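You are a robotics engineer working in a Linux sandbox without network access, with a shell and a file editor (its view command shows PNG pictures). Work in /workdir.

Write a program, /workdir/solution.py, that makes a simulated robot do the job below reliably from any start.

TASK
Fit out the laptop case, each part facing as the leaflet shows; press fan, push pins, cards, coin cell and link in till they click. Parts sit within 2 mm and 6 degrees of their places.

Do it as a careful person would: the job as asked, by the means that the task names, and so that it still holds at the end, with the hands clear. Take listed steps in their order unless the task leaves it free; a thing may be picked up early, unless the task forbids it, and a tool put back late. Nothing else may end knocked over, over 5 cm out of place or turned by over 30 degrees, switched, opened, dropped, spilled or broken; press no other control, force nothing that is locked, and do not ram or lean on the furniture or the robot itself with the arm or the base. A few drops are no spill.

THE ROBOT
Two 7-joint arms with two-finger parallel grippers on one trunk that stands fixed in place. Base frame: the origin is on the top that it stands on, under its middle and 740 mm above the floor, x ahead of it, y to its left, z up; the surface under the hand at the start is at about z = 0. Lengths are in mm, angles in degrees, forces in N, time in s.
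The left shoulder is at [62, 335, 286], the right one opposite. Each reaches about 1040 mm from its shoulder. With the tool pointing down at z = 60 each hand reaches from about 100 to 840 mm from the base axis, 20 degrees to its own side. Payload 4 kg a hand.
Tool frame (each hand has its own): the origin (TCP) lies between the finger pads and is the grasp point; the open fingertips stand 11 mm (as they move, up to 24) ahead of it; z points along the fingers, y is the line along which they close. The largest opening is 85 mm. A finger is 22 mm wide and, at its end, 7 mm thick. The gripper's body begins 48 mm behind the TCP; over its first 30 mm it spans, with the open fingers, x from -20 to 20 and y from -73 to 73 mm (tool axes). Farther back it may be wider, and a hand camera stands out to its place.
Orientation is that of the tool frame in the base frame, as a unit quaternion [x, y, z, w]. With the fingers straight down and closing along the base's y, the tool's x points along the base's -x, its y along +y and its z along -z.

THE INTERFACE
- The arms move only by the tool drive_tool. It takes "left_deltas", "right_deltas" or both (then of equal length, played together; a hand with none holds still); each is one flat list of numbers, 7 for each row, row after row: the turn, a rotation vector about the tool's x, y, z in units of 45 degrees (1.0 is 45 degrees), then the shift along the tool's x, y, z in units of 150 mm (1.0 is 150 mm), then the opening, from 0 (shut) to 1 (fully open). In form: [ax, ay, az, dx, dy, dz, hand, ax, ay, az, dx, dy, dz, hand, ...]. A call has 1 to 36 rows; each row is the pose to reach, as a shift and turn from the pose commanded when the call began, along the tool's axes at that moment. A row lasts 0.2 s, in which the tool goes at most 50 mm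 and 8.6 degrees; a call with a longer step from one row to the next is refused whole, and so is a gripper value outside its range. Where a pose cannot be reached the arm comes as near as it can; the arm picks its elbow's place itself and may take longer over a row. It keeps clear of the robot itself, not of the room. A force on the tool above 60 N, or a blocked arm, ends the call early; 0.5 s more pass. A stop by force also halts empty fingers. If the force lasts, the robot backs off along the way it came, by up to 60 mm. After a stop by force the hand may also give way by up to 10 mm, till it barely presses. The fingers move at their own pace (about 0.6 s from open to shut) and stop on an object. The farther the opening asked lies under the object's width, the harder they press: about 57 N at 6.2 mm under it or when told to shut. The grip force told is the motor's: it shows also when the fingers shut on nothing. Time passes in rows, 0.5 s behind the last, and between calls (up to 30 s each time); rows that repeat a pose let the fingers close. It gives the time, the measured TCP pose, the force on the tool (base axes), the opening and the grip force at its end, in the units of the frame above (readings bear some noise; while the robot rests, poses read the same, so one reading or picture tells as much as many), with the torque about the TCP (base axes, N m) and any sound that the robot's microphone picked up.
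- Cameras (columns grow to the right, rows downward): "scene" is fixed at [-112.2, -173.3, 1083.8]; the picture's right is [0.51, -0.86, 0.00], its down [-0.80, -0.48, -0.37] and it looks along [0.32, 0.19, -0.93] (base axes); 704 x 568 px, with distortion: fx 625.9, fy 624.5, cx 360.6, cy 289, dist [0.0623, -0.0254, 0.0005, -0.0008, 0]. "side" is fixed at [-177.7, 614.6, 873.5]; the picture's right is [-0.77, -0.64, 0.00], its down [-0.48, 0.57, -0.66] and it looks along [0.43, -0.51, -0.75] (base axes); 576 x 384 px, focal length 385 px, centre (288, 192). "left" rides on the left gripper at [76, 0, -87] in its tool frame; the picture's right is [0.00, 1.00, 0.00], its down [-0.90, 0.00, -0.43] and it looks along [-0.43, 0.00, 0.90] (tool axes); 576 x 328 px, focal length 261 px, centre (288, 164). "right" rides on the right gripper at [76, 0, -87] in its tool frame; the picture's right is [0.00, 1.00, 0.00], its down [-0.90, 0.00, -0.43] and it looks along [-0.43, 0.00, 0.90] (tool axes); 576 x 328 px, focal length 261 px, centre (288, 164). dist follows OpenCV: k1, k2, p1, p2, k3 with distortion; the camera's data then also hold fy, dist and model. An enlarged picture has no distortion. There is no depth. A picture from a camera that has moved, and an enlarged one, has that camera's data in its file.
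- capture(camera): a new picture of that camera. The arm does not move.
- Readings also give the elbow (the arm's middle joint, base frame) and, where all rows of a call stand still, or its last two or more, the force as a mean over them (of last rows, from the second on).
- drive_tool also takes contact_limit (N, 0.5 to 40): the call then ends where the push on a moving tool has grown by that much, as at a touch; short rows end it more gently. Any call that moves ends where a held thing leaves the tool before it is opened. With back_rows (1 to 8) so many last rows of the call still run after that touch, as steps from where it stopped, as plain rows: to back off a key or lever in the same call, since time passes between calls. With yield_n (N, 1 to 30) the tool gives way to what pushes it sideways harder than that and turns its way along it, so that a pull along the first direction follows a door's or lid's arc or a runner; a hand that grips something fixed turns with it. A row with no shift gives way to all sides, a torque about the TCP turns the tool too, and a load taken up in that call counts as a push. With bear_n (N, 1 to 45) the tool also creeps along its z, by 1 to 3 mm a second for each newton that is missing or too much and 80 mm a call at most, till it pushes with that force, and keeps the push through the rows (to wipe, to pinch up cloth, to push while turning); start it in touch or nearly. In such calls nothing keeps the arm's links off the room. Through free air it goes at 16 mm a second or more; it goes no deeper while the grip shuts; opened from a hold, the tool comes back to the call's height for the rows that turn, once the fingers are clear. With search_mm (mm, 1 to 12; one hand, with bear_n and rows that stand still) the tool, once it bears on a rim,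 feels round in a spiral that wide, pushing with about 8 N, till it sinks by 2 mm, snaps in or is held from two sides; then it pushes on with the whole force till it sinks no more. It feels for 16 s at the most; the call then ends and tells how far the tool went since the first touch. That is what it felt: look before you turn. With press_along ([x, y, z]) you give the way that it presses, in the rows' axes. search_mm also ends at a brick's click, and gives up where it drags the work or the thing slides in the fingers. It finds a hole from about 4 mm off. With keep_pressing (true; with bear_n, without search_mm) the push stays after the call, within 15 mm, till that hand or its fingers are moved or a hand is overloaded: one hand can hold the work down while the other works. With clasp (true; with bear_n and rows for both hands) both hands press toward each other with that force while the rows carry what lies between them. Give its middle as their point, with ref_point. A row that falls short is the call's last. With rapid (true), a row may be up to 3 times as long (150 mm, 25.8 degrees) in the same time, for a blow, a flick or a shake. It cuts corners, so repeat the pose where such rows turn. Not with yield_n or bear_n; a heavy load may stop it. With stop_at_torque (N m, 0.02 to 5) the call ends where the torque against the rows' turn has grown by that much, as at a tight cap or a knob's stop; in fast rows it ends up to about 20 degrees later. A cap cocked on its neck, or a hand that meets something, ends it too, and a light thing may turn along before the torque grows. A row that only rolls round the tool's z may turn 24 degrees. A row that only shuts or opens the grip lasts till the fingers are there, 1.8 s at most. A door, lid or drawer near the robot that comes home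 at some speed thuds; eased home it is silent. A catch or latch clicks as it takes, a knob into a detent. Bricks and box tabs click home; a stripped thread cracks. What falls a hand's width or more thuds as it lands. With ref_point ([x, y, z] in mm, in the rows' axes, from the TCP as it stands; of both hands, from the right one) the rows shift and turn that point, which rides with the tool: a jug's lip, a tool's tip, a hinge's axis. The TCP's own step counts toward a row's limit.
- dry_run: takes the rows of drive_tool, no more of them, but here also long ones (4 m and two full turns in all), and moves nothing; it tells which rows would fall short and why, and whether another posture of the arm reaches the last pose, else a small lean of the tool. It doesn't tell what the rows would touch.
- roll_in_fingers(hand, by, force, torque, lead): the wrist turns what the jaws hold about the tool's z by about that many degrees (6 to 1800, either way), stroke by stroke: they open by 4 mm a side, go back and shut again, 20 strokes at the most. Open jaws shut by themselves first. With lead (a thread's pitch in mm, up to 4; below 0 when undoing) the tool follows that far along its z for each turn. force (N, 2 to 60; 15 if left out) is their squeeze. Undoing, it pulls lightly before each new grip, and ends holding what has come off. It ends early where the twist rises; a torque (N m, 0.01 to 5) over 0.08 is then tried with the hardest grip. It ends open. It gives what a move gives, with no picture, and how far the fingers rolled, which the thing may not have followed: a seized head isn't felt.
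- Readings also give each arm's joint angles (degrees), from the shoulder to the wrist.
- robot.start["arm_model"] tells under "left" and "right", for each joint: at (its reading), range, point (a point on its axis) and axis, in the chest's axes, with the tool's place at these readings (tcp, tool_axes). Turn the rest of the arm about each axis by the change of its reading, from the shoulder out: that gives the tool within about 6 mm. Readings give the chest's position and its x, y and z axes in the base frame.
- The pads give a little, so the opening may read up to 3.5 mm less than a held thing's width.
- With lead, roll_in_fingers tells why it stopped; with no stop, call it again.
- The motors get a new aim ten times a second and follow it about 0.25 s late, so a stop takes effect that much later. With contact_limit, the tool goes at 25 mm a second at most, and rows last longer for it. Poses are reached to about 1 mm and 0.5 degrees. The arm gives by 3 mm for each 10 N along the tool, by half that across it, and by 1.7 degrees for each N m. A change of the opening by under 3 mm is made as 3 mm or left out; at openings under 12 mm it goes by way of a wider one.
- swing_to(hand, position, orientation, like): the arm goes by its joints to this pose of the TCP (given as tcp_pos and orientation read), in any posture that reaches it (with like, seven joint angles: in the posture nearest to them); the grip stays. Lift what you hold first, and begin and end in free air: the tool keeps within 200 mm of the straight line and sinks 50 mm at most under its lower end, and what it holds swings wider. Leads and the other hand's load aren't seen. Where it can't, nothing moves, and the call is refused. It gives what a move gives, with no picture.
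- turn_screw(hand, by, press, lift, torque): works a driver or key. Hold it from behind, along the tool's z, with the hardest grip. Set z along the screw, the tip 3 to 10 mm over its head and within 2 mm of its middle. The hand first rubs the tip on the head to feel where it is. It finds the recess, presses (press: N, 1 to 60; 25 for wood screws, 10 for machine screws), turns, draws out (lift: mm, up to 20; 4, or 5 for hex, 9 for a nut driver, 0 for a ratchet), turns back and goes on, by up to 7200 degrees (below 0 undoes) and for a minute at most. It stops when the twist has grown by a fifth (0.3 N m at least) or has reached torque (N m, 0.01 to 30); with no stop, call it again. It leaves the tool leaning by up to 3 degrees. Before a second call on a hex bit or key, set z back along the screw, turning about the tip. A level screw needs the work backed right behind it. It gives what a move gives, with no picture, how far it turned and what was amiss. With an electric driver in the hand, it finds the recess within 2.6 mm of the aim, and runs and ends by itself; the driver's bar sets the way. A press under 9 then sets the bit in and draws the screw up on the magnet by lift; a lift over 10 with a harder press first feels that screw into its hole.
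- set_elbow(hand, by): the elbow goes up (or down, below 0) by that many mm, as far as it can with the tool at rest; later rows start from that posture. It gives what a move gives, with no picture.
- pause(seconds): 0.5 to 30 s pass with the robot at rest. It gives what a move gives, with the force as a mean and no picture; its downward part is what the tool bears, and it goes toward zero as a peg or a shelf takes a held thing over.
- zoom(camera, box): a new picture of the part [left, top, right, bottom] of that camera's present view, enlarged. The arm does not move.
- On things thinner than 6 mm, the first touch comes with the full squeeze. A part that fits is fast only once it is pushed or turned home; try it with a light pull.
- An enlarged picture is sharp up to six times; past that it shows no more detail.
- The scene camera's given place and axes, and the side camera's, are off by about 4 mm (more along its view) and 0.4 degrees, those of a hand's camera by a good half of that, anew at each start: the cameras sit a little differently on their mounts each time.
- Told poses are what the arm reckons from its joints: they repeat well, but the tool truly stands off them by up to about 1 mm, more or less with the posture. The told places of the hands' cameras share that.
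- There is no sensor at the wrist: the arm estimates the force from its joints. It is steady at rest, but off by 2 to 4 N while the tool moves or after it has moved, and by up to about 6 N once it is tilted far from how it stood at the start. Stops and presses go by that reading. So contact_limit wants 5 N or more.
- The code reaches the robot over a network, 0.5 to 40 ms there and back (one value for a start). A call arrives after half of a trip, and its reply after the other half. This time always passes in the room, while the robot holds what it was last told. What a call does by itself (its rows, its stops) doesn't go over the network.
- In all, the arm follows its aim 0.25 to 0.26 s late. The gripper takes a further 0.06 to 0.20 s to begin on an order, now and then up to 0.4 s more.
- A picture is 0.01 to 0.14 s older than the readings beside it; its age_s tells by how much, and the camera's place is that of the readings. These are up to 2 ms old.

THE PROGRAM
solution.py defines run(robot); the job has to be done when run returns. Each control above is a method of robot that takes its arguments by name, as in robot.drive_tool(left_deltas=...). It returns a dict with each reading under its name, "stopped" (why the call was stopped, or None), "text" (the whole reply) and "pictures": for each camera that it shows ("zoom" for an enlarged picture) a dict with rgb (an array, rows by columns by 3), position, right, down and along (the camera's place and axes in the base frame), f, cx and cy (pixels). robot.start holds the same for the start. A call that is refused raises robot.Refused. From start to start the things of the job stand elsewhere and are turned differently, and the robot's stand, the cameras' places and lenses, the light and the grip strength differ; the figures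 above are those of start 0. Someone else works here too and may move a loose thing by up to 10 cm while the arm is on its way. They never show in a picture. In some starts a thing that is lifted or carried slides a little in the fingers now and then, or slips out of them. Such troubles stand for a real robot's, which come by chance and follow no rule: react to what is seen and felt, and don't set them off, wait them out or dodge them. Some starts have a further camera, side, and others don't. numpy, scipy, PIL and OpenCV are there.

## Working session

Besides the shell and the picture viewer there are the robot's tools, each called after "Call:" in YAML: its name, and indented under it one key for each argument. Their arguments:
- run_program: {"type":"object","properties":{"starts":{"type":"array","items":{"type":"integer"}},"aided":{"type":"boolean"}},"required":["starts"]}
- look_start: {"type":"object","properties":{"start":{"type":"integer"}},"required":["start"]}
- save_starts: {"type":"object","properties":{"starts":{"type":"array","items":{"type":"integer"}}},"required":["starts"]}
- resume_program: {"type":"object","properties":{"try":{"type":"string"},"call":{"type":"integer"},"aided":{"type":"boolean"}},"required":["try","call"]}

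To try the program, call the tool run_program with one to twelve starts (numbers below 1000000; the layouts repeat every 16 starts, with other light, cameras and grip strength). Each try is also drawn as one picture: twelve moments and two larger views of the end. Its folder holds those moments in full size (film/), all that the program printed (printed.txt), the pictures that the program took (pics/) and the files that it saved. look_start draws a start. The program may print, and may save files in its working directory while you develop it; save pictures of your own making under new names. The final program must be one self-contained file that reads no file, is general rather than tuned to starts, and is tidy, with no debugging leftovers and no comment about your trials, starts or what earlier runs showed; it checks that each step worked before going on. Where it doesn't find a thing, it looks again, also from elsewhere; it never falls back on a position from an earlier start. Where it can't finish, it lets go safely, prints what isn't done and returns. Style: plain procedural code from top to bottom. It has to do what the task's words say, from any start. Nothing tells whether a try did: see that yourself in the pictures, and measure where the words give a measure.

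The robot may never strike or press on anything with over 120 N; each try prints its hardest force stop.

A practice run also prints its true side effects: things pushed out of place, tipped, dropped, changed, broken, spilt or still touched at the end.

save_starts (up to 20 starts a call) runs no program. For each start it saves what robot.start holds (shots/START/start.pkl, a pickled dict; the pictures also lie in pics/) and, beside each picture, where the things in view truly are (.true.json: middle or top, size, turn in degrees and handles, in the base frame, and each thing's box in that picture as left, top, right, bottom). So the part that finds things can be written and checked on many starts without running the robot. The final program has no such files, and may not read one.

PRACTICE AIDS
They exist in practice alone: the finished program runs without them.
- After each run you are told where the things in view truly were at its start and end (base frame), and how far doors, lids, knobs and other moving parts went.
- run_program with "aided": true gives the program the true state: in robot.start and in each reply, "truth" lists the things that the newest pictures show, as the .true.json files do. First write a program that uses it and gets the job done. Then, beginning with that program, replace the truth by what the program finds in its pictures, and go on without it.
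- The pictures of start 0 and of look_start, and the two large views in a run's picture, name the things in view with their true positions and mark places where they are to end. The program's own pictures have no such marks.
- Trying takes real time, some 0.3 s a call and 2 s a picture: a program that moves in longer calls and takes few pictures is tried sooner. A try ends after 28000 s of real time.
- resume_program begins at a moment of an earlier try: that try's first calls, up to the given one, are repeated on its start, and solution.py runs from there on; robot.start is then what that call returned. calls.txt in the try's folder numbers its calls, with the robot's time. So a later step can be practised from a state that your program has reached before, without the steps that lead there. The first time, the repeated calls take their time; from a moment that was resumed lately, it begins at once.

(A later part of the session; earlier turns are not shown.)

```bash
cd /workdir; cat src/g_look.py
```

```text
# ---------------------------------------------------------------- looking about

def vantage(point, height, jitter=0.0, thrift=0.0):
    """A hand and a pose from which its camera sees a point from above, clear of the fingers.
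    The nearer hand is taken; a parked one counts as farther by thrift."""
    hands = sorted(SIDE, key=lambda hand: norm(point[:2] - shoulder(hand)[:2]) + thrift * S['idle'][hand])
    asides = np.vstack([(0, 0)] + [circle(0, 0, height * r, 8) for r in (0.14, 0.28, 0.44)]) + S['random'].normal(0, jitter, 2)
    for aside in asides:
        eye = np.array([*(point[:2] + aside), height])
        z = unit(point - eye)
        for hand in hands:
            for yaw in (0, 180, 90, -90):
                x = unit(np.cross(z, apply(rz(yaw), (1, 0, 0))))
                T = frame(np.c_[x, np.cross(z, x), z], eye) @ rx(-13) @ inv(CAMERA)
                if reachable(hand, [T], 85, room=15):
                    return hand, T
    raise Failed('there is nowhere to look from')


def overview(hand, T):
    travel(hand, T)
    if opening(hand) < 80:
        set_fingers(hand, 85)
    return dict(zoom(hand, (288, 100), 165), pose=T)


def calibrate(hand):
    """Finds how the camera truly sits on the hand, from how it sees its own fingers."""
    S['fix'][hand], errors, tips = np.eye(4), [], shift(0, 0, 12)
    starts = [shift(0.8 * u, y, 0.6 * u) for u in np.arange(-8, 9, 2) for y in np.arange(-8, 9, 2)]
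    for width in (50, 42, 34, 26, 38, 46, 30, 20):
        set_fingers(hand, width)
        pads = model(finger_solids(opening(hand))[:4])
        pads['edges'] = pads['edges'][pads['edges'][:, [2, 5]].max(1) > tip_z(opening(hand)) - 30]
        view = dict(look(hand, apply(tool(hand), pads['points']), 8), blockers=[])
        fits = [fit(pads, view['tool'] @ start, [view], (3, 3, 4, 0.3, 0.3, 0.4), 1.5, view['tool']) for start in starts]
        T, shares = max(fits, key=lambda result: result[1][0])
        if shares[0] > 0.68:
            errors.append(gap(view['tool'] @ tips, T @ tips))
            starts = [inv(view['tool']) @ T]
        if len(errors) == 5:
            break
    if not errors:
        raise Failed(f'the {hand} camera does not show its fingers')
    S['fix'][hand] = inv(CAMERA) @ tips @ inv(nudge(np.median(errors, axis=0))) @ inv(tips) @ CAMERA
    set_fingers(hand, 85)


def survey(jitter=0.0):
    """Takes pictures of the whole bench from above."""
    low, high = S['bench']
    places = [vantage(np.array([*(low + (high - low) * (u, v)), 0]), 500, jitter) for v in (0.81, 0.5, 0.19) for u in (0.2, 0.5, 0.8)]
    return [overview(hand, T) for hand, T in sorted(places, key=lambda place: place[0])]


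def set_up():
    """Parks both arms, checks the cameras and finds the case, the bench around it and the leaflet."""
    for hand in SIDE:
        move(hand, raised(aim(hand), max(400 - tool(hand)[2, 3], 0)))
    for hand in sorted(SIDE, key=lambda hand: -SIDE[hand] * tool(hand)[1, 3]):
        swing(hand, parking(hand), posture(hand, parking(hand)))
    set_bench(S['bench'])
    for y in (150, -150):
        hand, T = vantage(np.array([290.0, y, 0]), 600)
        travel(hand, T)
        calibrate(hand)
        S['views'].append(zoom(hand, (288, 164), 288))
        pixels = S['views'][-1]['rgb'][:200].reshape(-1, 3)
        S['white'][hand] = np.median(pixels[pixels.min(1) > np.percentile(pixels.min(1), 88)], axis=0)
    share, S['case'] = find_case(S['views'])
    if share < 0.6:
        S['views'] = survey()
        share, S['case'] = find_case(S['views'])
    if share < 0.6:
        raise Failed('the case was not found')
    set_bench(S['case'][:2, 3] + np.array([(-390, -650), (410, 650)]))
    S['leaflet'] = find_leaflet(S['views'])[1]
    S['views'] = survey()
    S['leaflet'] = find_leaflet(S['views'])[1]
    for name in sorted({step[0] for step in STEPS}, key=lambda name: -size_of(name)):
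        seek(name, S['views'], False)


def missing(name):
    return sum(step[0] == name and k not in S['placed'] for k, step in enumerate(STEPS))


def over_case(points):
    return (np.abs(apply(inv(S['case']), points)[..., :2]) < (174, 120)).all(-1)


def within_case(T):
    return over_case(T[:3, 3])


def unclaimed(name, T, case_too):
    """Whether a pose is on the bench and clear of the parts that are known already, and of the case unless that is searched too."""
    if (np.abs(T[:2, 3] - S['bench'].mean(0)) > np.ptp(S['bench'], axis=0) / 2 - 10).any() or (within_case(T) and not case_too):
        return False
    if any(STEPS[k][0] == name and norm((S['case'] @ U)[:2, 3] - T[:2, 3]) < 8 for k, U in S['placed'].items()):
        return False
    return all(distances(SHAPES[thing['name']], thing['T'], np.array([[*T[:2, 3], thing['T'][2, 3] + 1]]))[0] > 3
               for thing in S['things'] if thing['name'] == name or (thing['score'] > 0.6 and not case_too))


def seek(name, views, lost):
    """Notes the likeliest places of the parts of this name that are still unknown, and a few more where the part is
    small or was lost. A lost one may lie aslant, or in the case."""
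    wanted = missing(name) - sum(thing['name'] == name and thing['score'] > 0.6 for thing in S['things'])
    found = sightings(name, views, lambda T: unclaimed(name, T, lost), lost)
    for score, T, view in found[:max(wanted + 3 * (lost or size_of(name) < 25), 0)]:
        score *= 0.7 ** sum(other == name and norm(T[:2, 3] - place) < 10 for other, place in S['doubted'])
        if score > (0.25 if lost else 0.4):
            note(name, T, score, [view], lost)


def note(name, T, score, views=(), fallen=True):
    """Notes where a part lies, the pictures that show it there, and whether it may have fallen."""
    eye = views[-1]['T'] if views else raised(T, 200)
    S['things'].append(dict(name=name, T=tidied(name, T), score=score, views=views, eye=eye, looks=[], fallen=fallen, case=S['case']))


def forget(thing):
    S['things'] = [other for other in S['things'] if other is not thing]


def doubt(thing):
    """Forgets a part, and lets later sightings at its place count less."""
    forget(thing)
    S['doubted'].append((thing['name'], thing['T'][:2, 3]))


def all_known(name):
    """Whether as many parts of this name are known for sure as are still to be fitted."""
    return sum(thing['name'] == name and thing['score'] > 0.8 for thing in S['things']) >= missing(name)


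def search(name, point):
    """Looks for a lost part wherever something has changed since the earlier pictures, beginning near a point.
    Only the newest picture of the case tells what has changed in it."""
    def remoteness(old):
        return norm(ground(old, (288, 164), 0)[:2] - point[:2]) - 1000 * (old is S['before'] and over_case(point))

    def likely():
        return sum(thing['name'] == name and thing['score'] > 0.5 for thing in S['things'])

    S['things'] = [thing for thing in S['things'] if thing['name'] != name or thing['score'] > 0.6]
    known = likely()
    for old in sorted(S['views'] + [S['before']], key=remoteness):
        view = overview(old['hand'], old['pose'])
        view['changed'] = changes(old, view) * np.float32((old is S['before']) | ~over_case(ground(view, PIXELS, 12)))
        seek(name, [view], True)
        if likely() > known:
            return


def two_views(hand, pose, points, width):
    """Two close pictures of these points from well apart, with the tool turned as in this pose."""
    def serves(T):
        camera = dict(T=T @ CAMERA, f=261.4, c=np.array([288, 164]))
        apart = unit(camera['T'][:3, 3] - middle) @ unit((last @ CAMERA)[:3, 3] - middle) < np.cos(np.radians(13))
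        return (apart and (np.abs(project(camera, middle) - (288, 130)) < (200, 105)).all()
                and not hidden(model(finger_solids(wide)), T, middle[None], camera['T'][:3, 3])[0] and reachable(hand, (T, last), wide)
                and room_for(hand, arm_balls(hand, posture(hand, T), 85)) > 6)

    last, middle, wide = raised(pose, 45), points.mean(0), min(width + 36, 85)
    asides = [(-65, 0, 75), (-30, 55, 75), (-30, -55, 75), (-45, 0, 95), (0, 55, 60), (0, -55, 60), (45, 0, 60), (-35, 0, 45),
               (0, 40, 45), (0, -40, 45), (70, 0, 100), (0, 0, 130)]
    firsts = (shift(*apply(rz(heading(pose[:, 1]) + 90), aside)) @ pose for aside in asides)
    first = next(filter(serves, firsts), None)
    if first is None:
        S['barred'].append((hand, pose))
        raise Failed('there is no second view')
    travel(hand, first)
    set_fingers(hand, wide)
    views = [look(hand, points, 22)]
    if move(hand, last):
        raise Failed('stopped while looking')
    return views + [look(hand, points, 22)]


def case_in(views):
    """Where the case stands as these pictures have it, sought ever wider. A clear answer also corrects its known place."""
    share, T = 0.0, S['case']
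    for asides in ([(0, 0), *circle(0, 0, 1.25, 4)], circle(0, 0, 3, 8), circle(0, 0, 4.5, 12)):
        fits = [fit(SHAPES['case'], S['case'] @ shift(*aside, 0), views, (2, 2, 0.8, 0.1, 0.1, 0.3), 1.8, S['case']) for aside in asides]
        share, T = max([(share, T)] + [(shares.mean(), U) for U, shares in fits], key=lambda result: result[0])
        if share > 0.68:
            S['case'] = shift(*(T - S['case'])[:2, 3] / 2, 0) @ S['case']
            break
    return T


def best_fit(name, starts, views, enough):
    """The likeliest of a part's fits from these starts, which end at the first that is likely enough: (likeness, pose).
    A loose part lies on top, so only the fingers may hide its edges."""
    best, views = (0.0, np.eye(4)), [dict(view, blockers=view['blockers'][:1]) for view in views]
    for start in starts:
        T, shares = fit(SHAPES[name], start, views, looseness(name, (4, 4, 4), 6), 1.8)
        best = max(best, (likeness(name, T, views, shares), T), key=lambda result: result[0])
        if best[0] > enough:
            break
    return best


def contest(name, score, T, views):
    """Where a fit is not beyond doubt, tries the part slid along its sides, since its pattern may repeat,
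    and turned about its middle, until nothing is likelier: (likeness, pose)."""
    middle, half = middle_of(name), np.ptp(SHAPES[name]['points'], axis=0) / 2
    angles = () if name in ALIKE_AFTER else (90, 180, 270) if name == 'fan' else (180,)
    turns = [shift(*middle + (*aside, 0)) @ rz(angle) @ shift(*-middle) for angle in angles for aside in [(0, 0), *circle(0, 0, 3, 4)]]
    slides = [shift(*np.eye(3)[axis] * way * by) for axis in (0, 1) for by in np.arange(4, min(half[axis], 37), 4) for way in (-1, 1)]
    for moves, enough, lead in ((slides, 0.9, 0.08), (turns, 0.8, 0.01)):
        if score < enough and name != 'pin':
            rival = best_fit(name, [T @ one for one in moves], views, enough)
            if rival[0] > score + lead:
                return contest(name, *rival, views)
    return score, T


def jogged(name, score, T, views):
    """Tries a fallen part a little aside, askew and turned over, until nothing is likelier: (likeness, pose)."""
    middle = shift(*middle_of(name))
    jogs = [nudge(step * by) for step in np.diag((3, 3, 3, 12, 12, 12)) for by in (-2, -1, 1, 2)] + [rx(180), ry(180), rz(180)]
    rival = best_fit(name, [T @ middle @ jog @ inv(middle) for jog in jogs], views, 0.8)
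    return jogged(name, *rival, views) if rival[0] > score + 0.02 else (score, T)


def locate_pin(T, views):
    """Fits a pin that lies near T to two close pictures, to each by itself, since they may differ by a millimetre: (likeness, pose)."""
    found = []
    for start in [T] + pose_matches('pin', T[:3, 3], views):
        fits = [fit(SHAPES['pin'], start, [view], looseness('pin', (1, 1, 1), 6), 1.2) for view in views]
        found.append((np.mean([likeness('pin', U, [view], shares) for (U, shares), view in zip(fits, views)]), fits[-1][0]))
    score, T = max(found, key=lambda result: result[0])
    return score, fit(SHAPES['pin'], T, views, looseness('pin', (2, 2, 2), 4), 1.2)[0]


def locate(thing, views):
    """Fits a part to two close pictures, trying it level first and, if it has fallen, at last turned every way: (likeness, pose)."""
    def starts(slant):
        for (guess, view), way in product(guesses, range(0, 360 if slant else 1, 45 if slant > 10 else 90)):
            axis = apply(rz(heading(guess[:, 0]) + way), (1, 0, 0))
            aslant = frame(turn(axis, slant) @ guess[:3, :3], guess[:3, 3])
            yield from [aslant] + [slid(aslant, view, z - lowest(name, aslant)) for z in (0, TRAY, PAD, 19)]

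    name, T = thing['name'], thing['T']
    if name == 'pin':
        return locate_pin(T, views)
    outline = apply(T, SHAPES[name]['points'])[:, :2]
    found = matches(name, views[1], (outline.min(0) - 20, outline.max(0) + 20), 12, np.clip(size_of(name) / 45, 0.45, 2.5), 1)
    guesses, best = [(T, dict(T=thing['eye']))] + [(U, views[1]) for _, U in found], (0.0, T)
    for slant in (0, 7, 15, 24, 35):
        best = max(best, contest(name, *best_fit(name, starts(slant), views, 0.8), views), key=lambda result: result[0])
        if best[0] > 0.68 or best[0] < 0.15:
            break
    if thing['fallen'] and best[0] < 0.68:
        rivals = [best_fit(name, [start], views, 1) for start in pose_matches(name, apply(T, middle_of(name)), views)]
        rivals = [best] + sorted(rivals, key=lambda result: -result[0])[:4]
        rival = max((jogged(name, *rival, views) for rival in rivals), key=lambda result: result[0])
        best = contest(name, *rival, views) if rival[0] > best[0] + 0.1 * (best[0] > 0.5) else best
    return best


def possible(name, T, score):
    """Whether a loose part can lie so: it is not sunk into the case or another part, and is not itself a fitted part.
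    Bits of other things pass for a pin or for a part's back, so one that lies over any of them has to be beyond doubt."""
    if name == 'pin' or tumbled(name, T):
        sure, sink_in = (0.75, 2.2) if name == 'pin' else (0.58, 0)
        core = apply(T, [middle_of(name)]) - (0, 0, sink_in if score > sure else 25)
        others = [(SHAPES[thing['name']], thing['T']) for thing in S['things'] if thing['name'] != name and thing['score'] > 0.6]
        return not any(hidden(shape, pose, core, core[0] + (0, 0, 60))[0] for shape, pose in scenery() + others)
    T = inv(S['case']) @ T
    points = apply(T, np.r_[SHAPES[name]['points'], middles(SHAPES[name])])
    if ((np.abs(points[:, :2]) < (156, 103)).all(1) & (points[:, 2] < FLOOR - 3.5)).any():
        return False
    for other, U in [(STEPS[k][0], U) for k, U in S['placed'].items()]:
        itself = other == name and overlap(name, T, name, U) > (0.3 if T[2, 3] < U[2, 3] + 2.5 else 0.85)
        if itself or distances(SHAPES[other], U, points).min() < -3:
            return False
    return True


def fit_neighbours(thing):
    """Fits the parts that lie next to a part to its close pictures too, since the fingers have to pass between them."""
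    shape, T = dict(SHAPES[thing['name']]), thing['T']
    views = [dict(view, blockers=view['blockers'][:1] + [(shape, T)]) for view in thing['views']]
    for other in [other for other in S['things'] if other is not thing and other['score'] > 0.55]:
        name, U = other['name'], other['T']
        if distances(shape, T, apply(U, edge_points(SHAPES[name], np.array([0, 0, 3000.0]), 2)[0])).min() < 16:
            levels = [slid(U, dict(T=other['eye']), z - lowest(name, U)) for z in (0, TRAY, PAD)]
            starts = [shift(*aside, 0) @ one @ rz(yaw) for one in levels for aside in [(0, 0), *circle(0, 0, 5, 6)] for yaw in (0, 9, -9)]
            fits = [fit(SHAPES[name], start, views, looseness(name, (4, 4, 4), 3), 1.8) for start in [U] + starts]
            U, shares = max(fits, key=lambda result: result[1].sum())
            other['T'] = U if shares.min() > 0.6 else other['T']


def snapped(name, T):
    """A pose that is nearly one of the part's ways to rest on level ground, made exactly so."""
    for stance, _ in stances(name, True) if name != 'pin' else []:
        up = T[:3, :3] @ stance[2, :3]
        if up[2] > 0 and norm(up[:2]) * size_of(name) < (6 if tumbled(name, T) and not within_case(T) else 3):
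            middle = apply(T, middle_of(name))
            return shift(*middle) @ frame(turn(unit(np.cross(up, (0, 0, 1))), 90 - climb(up[2]))) @ shift(*-middle) @ T
    return T


def examine(thing, hand, pose, width):
    """Looks closely at a part, from above the pose at which it is to be taken. If one that was plain to see is gone,
    looks around. For a part in the case, the case is fitted to the same pictures, so that their errors cancel."""
    name = thing['name']
    views = two_views(hand, pose, apply(thing['T'], SHAPES[name]['points']), width)
    score, T = locate(thing, views)
    case = case_in([dict(view, blockers=view['blockers'] + [(SHAPES[name], T)]) for view in views]) if within_case(T) else S['case']
    if score < 0.5 or not possible(name, S['case'] @ inv(case) @ T, score):
        doubt(thing)
        if thing['score'] > 0.7 and not all_known(name):
            search(name, thing['T'][:3, 3])
        return
    T = snapped(name, tidied(name, fit(SHAPES[name], T, views, looseness(name, (3, 3, 3), 6), 0.6)[0]))
    if name == 'pin' and T[2, 0] < -0.94:
        T = fit(SHAPES[name], shift(*T[:3, 3]) @ ry(90), views, (3, 3, 3, 0.01, 0.01, 0.01), 1.2)[0]
    over = lowest(name, T) - max(z for z in (-np.inf, 0, TRAY, PAD) if z < lowest(name, T))
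    if 0.6 < over < 3 and not within_case(T):
        T = slid(T, views[1], 0.6 - over)
    thing.update(T=T, case=case, score=1 + score, views=views, eye=views[1]['T'], looks=thing['looks'] + [(hand, pose)])
    S['things'] = [other for other in S['things'] if other is thing or overlap(name, T, other['name'], other['T']) < 0.1
                   or other['score'] > (thing['score'] if other['name'] == name else 0.55 if thing['fallen'] else 0.75)]
    fit_neighbours(thing)
```

```bash
cd /workdir; cat src/h_job.py src/i_run.py
```

```text
# ---------------------------------------------------------------- handling the parts

PROUD = 1.3
SQUEEZE = dict(port=4.2, pin=6.0)


def offsets(k, T):
    """How far a part at this pose in the case's frame is from its seat: sideways, upward and in its lean."""
    name, points = STEPS[k][0], SHAPES[STEPS[k][0]]['points']
    moves = apply(T, points) - apply(home(k), points)
    sideways = norm(moves.mean(0)[:2]) if name in ('pin', 'coin') else norm(moves[:, :2], axis=1).max()
    return sideways, moves[:, 2].mean(), lean(T @ inv(home(k)))


def in_seat(k, T):
    """Whether a part at this pose in the case's frame needs no more than a push."""
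    sideways, high, slant = offsets(k, T)
    return high < 4 and (sideways < 2.5 and slant < 18 if STEPS[k][0] == 'pin' else sideways < 1.8 and slant < 10)


def above(point):
    """A hand and a pose from which two close pictures of a point can be taken."""
    for tilt, yaw, hand in product(TILTS, range(0, 360, 45), SIDE):
        pose = shift(*point) @ pointing(yaw, tilt) @ shift(0, 0, -24)
        if workable(hand, pose, 50):
            return hand, pose
    return None


def choose(k):
    """Finds a part for this step and looks at it until there is a plan that has been seen from close by.
    What lies in the case is taken first. There is no plan for a part that lies in its seat already,
    unless pressing it has just failed."""
    name = STEPS[k][0]
    for _ in range(12):
        things = [thing for thing in S['things'] if thing['name'] == name and thing['score'] > 0.8 * all_known(name)]
        things.sort(key=lambda thing: -thing['score'] - (thing['score'] > 0.4) * within_case(thing['T']))
        if not things:
            views = survey(40)
            for lost in (False, True):
                seek(name, views, lost)
            continue
        thing, plan = things[0], plan_for(k, things[0])
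        if thing['looks'] and in_seat(k, inv(thing['case']) @ thing['T']) and not (plan and S['missed'][-1:] == ['press']):
            return thing, None
        if plan:
            hand, pose = plan['hand'], thing['T'] @ plan['grip']
            if looked_from(thing, hand, pose) and reachable(hand, (aim(hand), pose), plan['width']):
                return thing, plan
            examine(thing, hand, pose, plan['width'])
        elif len(thing['looks']) < 2 and above(thing['T'][:3, 3]):
            examine(thing, *above(thing['T'][:3, 3]), 40)
        else:
            doubt(thing)
    raise Failed(f'no {name} was found within reach')


def lower(hand, T):
    """Goes down to a pose unless something is touched first. Tells by how much it fell short."""
    before = force(hand)[2]
    for limit in (7, 8.5, 10):
        if not move(hand, T, step=2.5, contact_limit=limit) or force(hand)[2] - before > 3 or tool(hand)[2, 3] < T[2, 3] + 0.5:
            break
    return tool(hand)[2, 3] - T[2, 3]


def pick(thing, plan):
    """Takes a part up and notes how it is held. Where the fingers have little room, they go down till they touch;
    a grip that has failed before is taken deeper. A part that showed only faintly gets one try before it is sought anew."""
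    name, hand, width, pose = thing['name'], plan['hand'], plan['width'], thing['T'] @ plan['grip']
    thing['looks'] = []
    S['missed'].append(plan['kind'])
    if thing['score'] < 1.58:
        doubt(thing)
    if move(hand, raised(pose, 13), width + plan['spread'], step=15):
        raise Failed('stopped above the part')
    deeper = max(min(plan['rise'], 0.9), 0.9 * (plan['spare'] < 1.2)) + 1.5 * (S['missed'].count(plan['kind']) > 1)
    if lower(hand, raised(pose, -deeper)) - deeper > max(plan['spare'] - plan['rise'], 1.2):
        raise Failed('the fingers met something')
    set_fingers(hand, width - SQUEEZE.get(name, 2.5 if plan['true'] else 4.5))
    if not holding(hand) or abs(opening(hand) - width) > (2 if plan['true'] else 4):
        set_fingers(hand, width + plan['spread'])
        raise Failed('the grip did not take')
    G = plan['grip'].copy()
    G[:3, 3] += G[:3, :3] @ (gap(pose, tool(hand))[:3] * (1, 0, 1))
    forget(thing)
    S['load'] = dict(plan, name=name, grip=G, width=opening(hand), cost=0, source=thing['T'])
    if move(hand, raised(aim(hand), 16), step=6) or not holding(hand):
        raise Failed('the part was not lifted')
    S['missed'].pop()


def in_hand(name, G, view):
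    """The tool's pose in the held part's frame, as the picture shows it."""
    across = np.abs(G[:3, 1]) > 0.7
    spread = (*np.where(across, 0.3, (1.0, 1.0, 0.5)), *np.where(across, 2.5, (0.7, 0.7, 8 if name == 'coin' else 0.7)))
    view, best = dict(view, blockers=view['blockers'][:1]), (0.0, None)
    for n, (a, x) in enumerate(product((0, 9, -9), (0, 3, -3, 6, -6, 10, -10))):
        start = view['tool'] @ shift(x, 0, 20) @ ry(a) @ shift(0, 0, -20) @ inv(G)
        T, shares = fit(SHAPES[name], start, [view], spread, 1.5)
        best = max(best, (shares[0] - 0.1 * (n > 0), T), key=lambda result: result[0])
        if best[0] > 0.72:
            break
    if best[0] < 0.35:
        raise Failed('the part does not show in the hand')
    return inv(best[1]) @ view['tool']


def let_go(spread, back=0.0):
    """Opens the fingers by so much, draws them back along themselves if asked, and lifts the hand."""
    hand, width = S['load']['hand'], S['load']['width']
    S['load'] = None
    set_fingers(hand, width + spread)
    if back:
        move(hand, aim(hand) @ shift(0, 0, -back), step=4)
    move(hand, raised(aim(hand), 14), step=5)


def hovering(T):
    """The pose over a seat from which the held part is lined up; a pin stays higher, so that its hole shows."""
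    return raised(T, 16 if S['load']['name'] == 'pin' else 11)


def line_up(k, seat):
    """Brings the held part over its seat by the picture. Gives the tool's pose at the seat."""
    name, hand = S['load']['name'], S['load']['hand']
    shape = SHAPES[name]
    for _ in range(4):
        if not holding(hand):
            raise Failed('the part slipped out')
        view = look(hand, np.r_[apply(tool(hand) @ inv(S['load']['grip']), shape['points']), apply(S['case'] @ seat, shape['points'])], 28)
        G = S['load']['grip'] = in_hand(name, S['load']['grip'], view)
        view['blockers'].append((shape, view['tool'] @ inv(G)))
        case = case_in([view])
        if name == 'pin':
            case = shift(*to_hole(apply(case, STEPS[k][1]), view)) @ case
        goal = case @ seat @ G
        d = gap(tool(hand), hovering(goal))
        if not reachable(hand, (aim(hand), goal), S['load']['width']):
            raise Failed('the part cannot be lined up')
        if move(hand, hovering(goal), step=8):
            raise Failed('stopped above the seat')
        if norm(d[:3]) < 3 and norm(d[3:]) < 1.5:
            break
    return goal


def ease_in(hand, T):
    """Goes down in small steps and feels at rest after each, since the arm feels little while a level tool moves.
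    Tells by how much it fell short."""
    move(hand, raised(T, 6), step=3)
    before = force(hand)[2]
    for height in (4.4, 3.2, 2.1, 1, 0):
        if move(hand, raised(T, height)) or force(hand)[2] - before > 5:
            break
    return tool(hand)[2, 3] - T[2, 3]


def set_in(k, seat):
    """Carries the held part to its seat, lines it up and lets it in. Where a pin misses its hole, it is tried all round."""
    load, pressed, is_pin = S['load'], STEPS[k][2], STEPS[k][0] == 'pin'
    hand = load['hand']
    travel(hand, hovering(S['case'] @ seat @ load['grip']), load_of(load['name'], load['grip']))
    for attempt, aside in enumerate([(0, 0), *circle(0, 0, 1.2, 6)] if is_pin else [(0, 0)] * 3):
        goal = shift(*aside, 0) @ line_up(k, seat)
        rise = max(headroom(seat @ load['grip'], load['width'] - 1, 0, in_case()), PROUD * pressed)
        if rise > 6:
            raise Failed('the part has slid too far in the fingers')
        if is_pin:
            deep_enough = ease_in(hand, raised(goal, PROUD + 0.2)) < 2.7
        else:
            deep_enough = lower(hand, raised(goal, rise + 0.2)) < 1.8 + 0.5 * attempt
        if deep_enough:
            return let_go(LET_GO)
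        move(hand, hovering(goal), step=8)
    raise Failed('the part did not go into its seat')


def lay_down(plan):
    """Lays the held part on the mat. Grips that failed where it lay before are then as good as any."""
    name, hand, G, width = (S['load'][key] for key in ('name', 'hand', 'grip', 'width'))
    left, T = min(put_poses(name, plan['rest'], G, width), key=lambda way: abs(way[0] - plan['left']), default=(0, None))
    if T is None:
        raise Failed('the part cannot be laid down')
    travel(hand, raised(T, 22), load_of(name, G))
    if not holding(hand):
        raise Failed('the part slipped out')
    lower(hand, T)
    let_go(OPEN_BY + 2, 12 * (left > 20))
    note(name, plan['rest'], 1)
    S['missed'] = [kind for kind in S['missed'] if kind == 'press']


def press_pose(k, T):
    """A hand, and its pose in the case's frame, to press a part that lies at T in that frame: with the shut
    fingertips on its top, or for a pin with its head between them, so that they close the way it leans."""
    name, place, _ = STEPS[k]
    top, found = apply(home(k), SHAPES[name]['points'])[:, 2].max(), []
    width, depth, first = (11, 3.8, heading(T[:, 0]) + 90) if name == 'pin' else (0, 0, 0)
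    for hand, turned, tilt in product(SIDE, range(0, 360, 30 if name == 'pin' else 45), (0,) if name == 'pin' else (0, 12, -12, 24, -24)):
        local = corner_at((place[0] - 11 * (tilt == 0), place[1], top - depth), 0, tilt, width)
        local = shift(*place) @ rz(first + turned) @ shift(*-np.array(place)) @ local
        pose = S['case'] @ local
        if workable(hand, pose, width) and headroom(local, width, OPEN_BY * (name == 'pin'), in_case()) < 0.5:
            askew = 4 * np.sin(np.radians(turned * (1 if name == 'pin' else 2))) ** 2
            found.append((stretch(hand, pose) + S['idle'][hand] + norm(gap(tool(hand), pose)[3:]) / 300 + askew + abs(tilt), hand, local))
    if not found:
        raise Failed('no hand reaches the part to press it')
    return min(found, key=lambda way: way[0])[1:]


def check(k, hand, pose):
    """Looks at a seat. Gives the case's pose, and the part's pose in its frame or None if the part is not there."""
    name, seat = STEPS[k][0], S['case'] @ home(k)
    shape = SHAPES[name]
    views = two_views(hand, pose, apply(seat, shape['points']), 30)
    for view in views:
        view['blockers'].append((shape, seat))
    case = case_in(views)
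    fits = [fit(shape, shift(*start) @ case @ home(k), views, looseness(name, (2, 2, 2), 5), 1.5)
            for start in [(0, 0, 0.6), (0, 0, 3), *level(circle(0, 0, 1.2, 4), 1.8)]]
    T, shares = max(fits, key=lambda result: result[1].sum())
    score, T = contest(name, likeness(name, T, views, shares), T, views)
    return case, inv(case) @ T if score > 0.45 else None


def push(hand, most):
    """Pushes down, harder step by step and easing off what pushes sideways, until there is a click."""
    start, eased = tool(hand)[:3, 3], aim(hand)
    for _ in range(14):
        load, slide = force(hand) - S['unloaded'], tool(hand)[:3, 3] - start
        if S['clicked'] or norm(load) > most - 2 or norm(slide[:2]) > 2.5 or slide[2] < -5:
            break
        step = np.r_[0.1 * load[:2] - 0.5 * slide[:2], -0.3 * np.clip(most - norm(load), 4, 8)]
        if drive(hand, [shift(*step * part) @ aim(hand) for part in (0.5, 1, 1, 1)]):
            return
    move(hand, eased, step=4)


def press(name, hand, T, most):
    """Presses a part home. A pin is held by its head meanwhile, which sets it upright."""
    width = (11 + OPEN_BY) * (name == 'pin')
    move(hand, raised(T, 12), width)
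    set_fingers(hand, width)
    S['unloaded'] = force(hand)
    lower(hand, raised(T, PROUD * (name == 'pin')))
    if name == 'pin':
        set_fingers(hand, 5)
    if name != 'pin' or holding(hand):
        push(hand, most)
    if name == 'pin':
        set_fingers(hand, width)
    move(hand, raised(T, 14), step=5)


def settle(k, T):
    """Makes sure that a part let in about at T is home, pressing it if it is to click. If it is not, it counts as loose
    again. One that sits flush but gives no click is taken out and set in anew once."""
    name, _, pressed = STEPS[k]
    hand, local = press_pose(k, T)
    for attempt in range(4):
        case, T = check(k, hand, S['case'] @ local)
        if T is None or not in_seat(k, T):
            break
        sideways, high, slant = offsets(k, T)
        if sideways < 1.5 and high < 1.5 and slant < 4 and (not pressed or (attempt == 3 and 'press' in S['missed'])):
            return
        if attempt == 3:
            S['missed'].append('press')
        elif not (pressed and S['clicked']):
            press(name, hand, case @ local, 54 if pressed else 8)
        if pressed and S['clicked']:
            return
    if not (pressed and S['clicked']):
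        note(name, S['case'] @ (home(k) if T is None else T), 1)
        raise Failed('the part is not home')


def put_away(k):
    """Lifts the hands, and lays on the mat what is still held."""
    for hand in SIDE:
        if tool(hand)[2, 3] < 52:
            move(hand, raised(aim(hand), 16), step=8)
    if S['load'] and holding(S['load']['hand']):
        plan = staging_plan(k, [S['load']], tool(S['load']['hand'])[:3, 3])
        if plan is None:
            raise Failed('there is nowhere to lay the part down')
        lay_down(plan)


def recover(k):
    """Clears up after a try that went wrong: frees the hands and looks for a part that was lost."""
    put_away(k)
    load, S['load'] = S['load'], None
    if load:
        point = (tool(load['hand']) @ inv(load['grip']))[:3, 3]
        if norm(point[:2] - load['source'][:2, 3]) < 15:
            note(load['name'], load['source'], 2)
        else:
            search(load['name'], point)


def fit_part(k):
    """Does one of the leaflet's steps, by way of the mat if no one grip serves from where the part lies."""
    for _ in range(4):
        thing, plan = choose(k)
        if plan is None:
            forget(thing)
            return settle(k, inv(thing['case']) @ thing['T'])
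        pick(thing, plan)
        if 'seat' in plan:
            set_in(k, plan['seat'])
            return settle(k, plan['seat'])
        lay_down(plan)
    raise Failed('no grip serves')


# ---------------------------------------------------------------- the job

def tried(action, times):
    """Does something, over again if it fails. Tells whether it worked."""
    for _ in range(times):
        try:
            action()
            return True
        except Failed as failure:
            print('trying again:', failure)
    return False


def do_step(k, seated=False):
    """Fits one part, mending what goes wrong on the way; a part that is in already is first looked at."""
    def attempt():
        nonlocal seated
        if seated:
            seated = False
            return settle(k, home(k))
        recover(k)
        fit_part(k)

    def picture_case():
        S['before'] = overview(*vantage(S['case'][:3, 3], 370, thrift=1000))

    S['placed'].pop(k, None)
    S.update(clicked=k in S['latched'], barred=[], missed=[], doubted=[])
    if not (tried(picture_case, 3) and tried(attempt, 10)):
        return False
    S['placed'][k] = home(k)
    if S['clicked']:
        S['latched'].add(k)
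    return True


def astray():
    """The steps whose parts do not show in their seats in pictures of the whole case. The battery hides the touchpad."""
    doubtful = [k for k, step in enumerate(STEPS) if step[0] != 'touchpad']
    for x in (-80, 80):
        view = overview(*vantage(apply(S['case'], (x, 0, 15)), 290))
        case = case_in([view])
        for k in list(doubtful):
            name = STEPS[k][0]
            T, shares = fit(SHAPES[name], case @ home(k), [view], looseness(name, (2, 2, 0.3), 0.5), 1.5)
            score, T = contest(name, likeness(name, T, [view], shares), T, [view])
            if score > 0.48 and offsets(k, inv(case) @ T)[0] < 1.8:
                doubtful.remove(k)
    return doubtful


def fit_out():
    """Goes through the leaflet and then looks the whole work over. Gives the steps that are not done."""
    if not tried(set_up, 3):
        return list(range(len(STEPS)))
    for k in range(len(STEPS)):
        if not do_step(k):
            tried(lambda: put_away(k), 3)
            return list(range(k, len(STEPS)))
    doubtful = []
    tried(lambda: doubtful.extend(astray()), 3)
    return [k for k in doubtful if not do_step(k, seated=True)]


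def run(robot):
    wake(robot)
    undone = fit_out()
    for hand in SIDE:
        tried(lambda: S['idle'][hand] or park(hand), 2)
    silent = [k for k, (_, _, pressed) in enumerate(STEPS) if pressed and k not in S['latched'] and k not in undone]
    for k in undone:
        print(f'not done: part {k + 1}, the {STEPS[k][0]}')
    for k in silent:
        print(f'not sure: part {k + 1}, the {STEPS[k][0]}, shows in its place, but no click was heard')
    if not undone and not silent:
        print('all parts are in')
```

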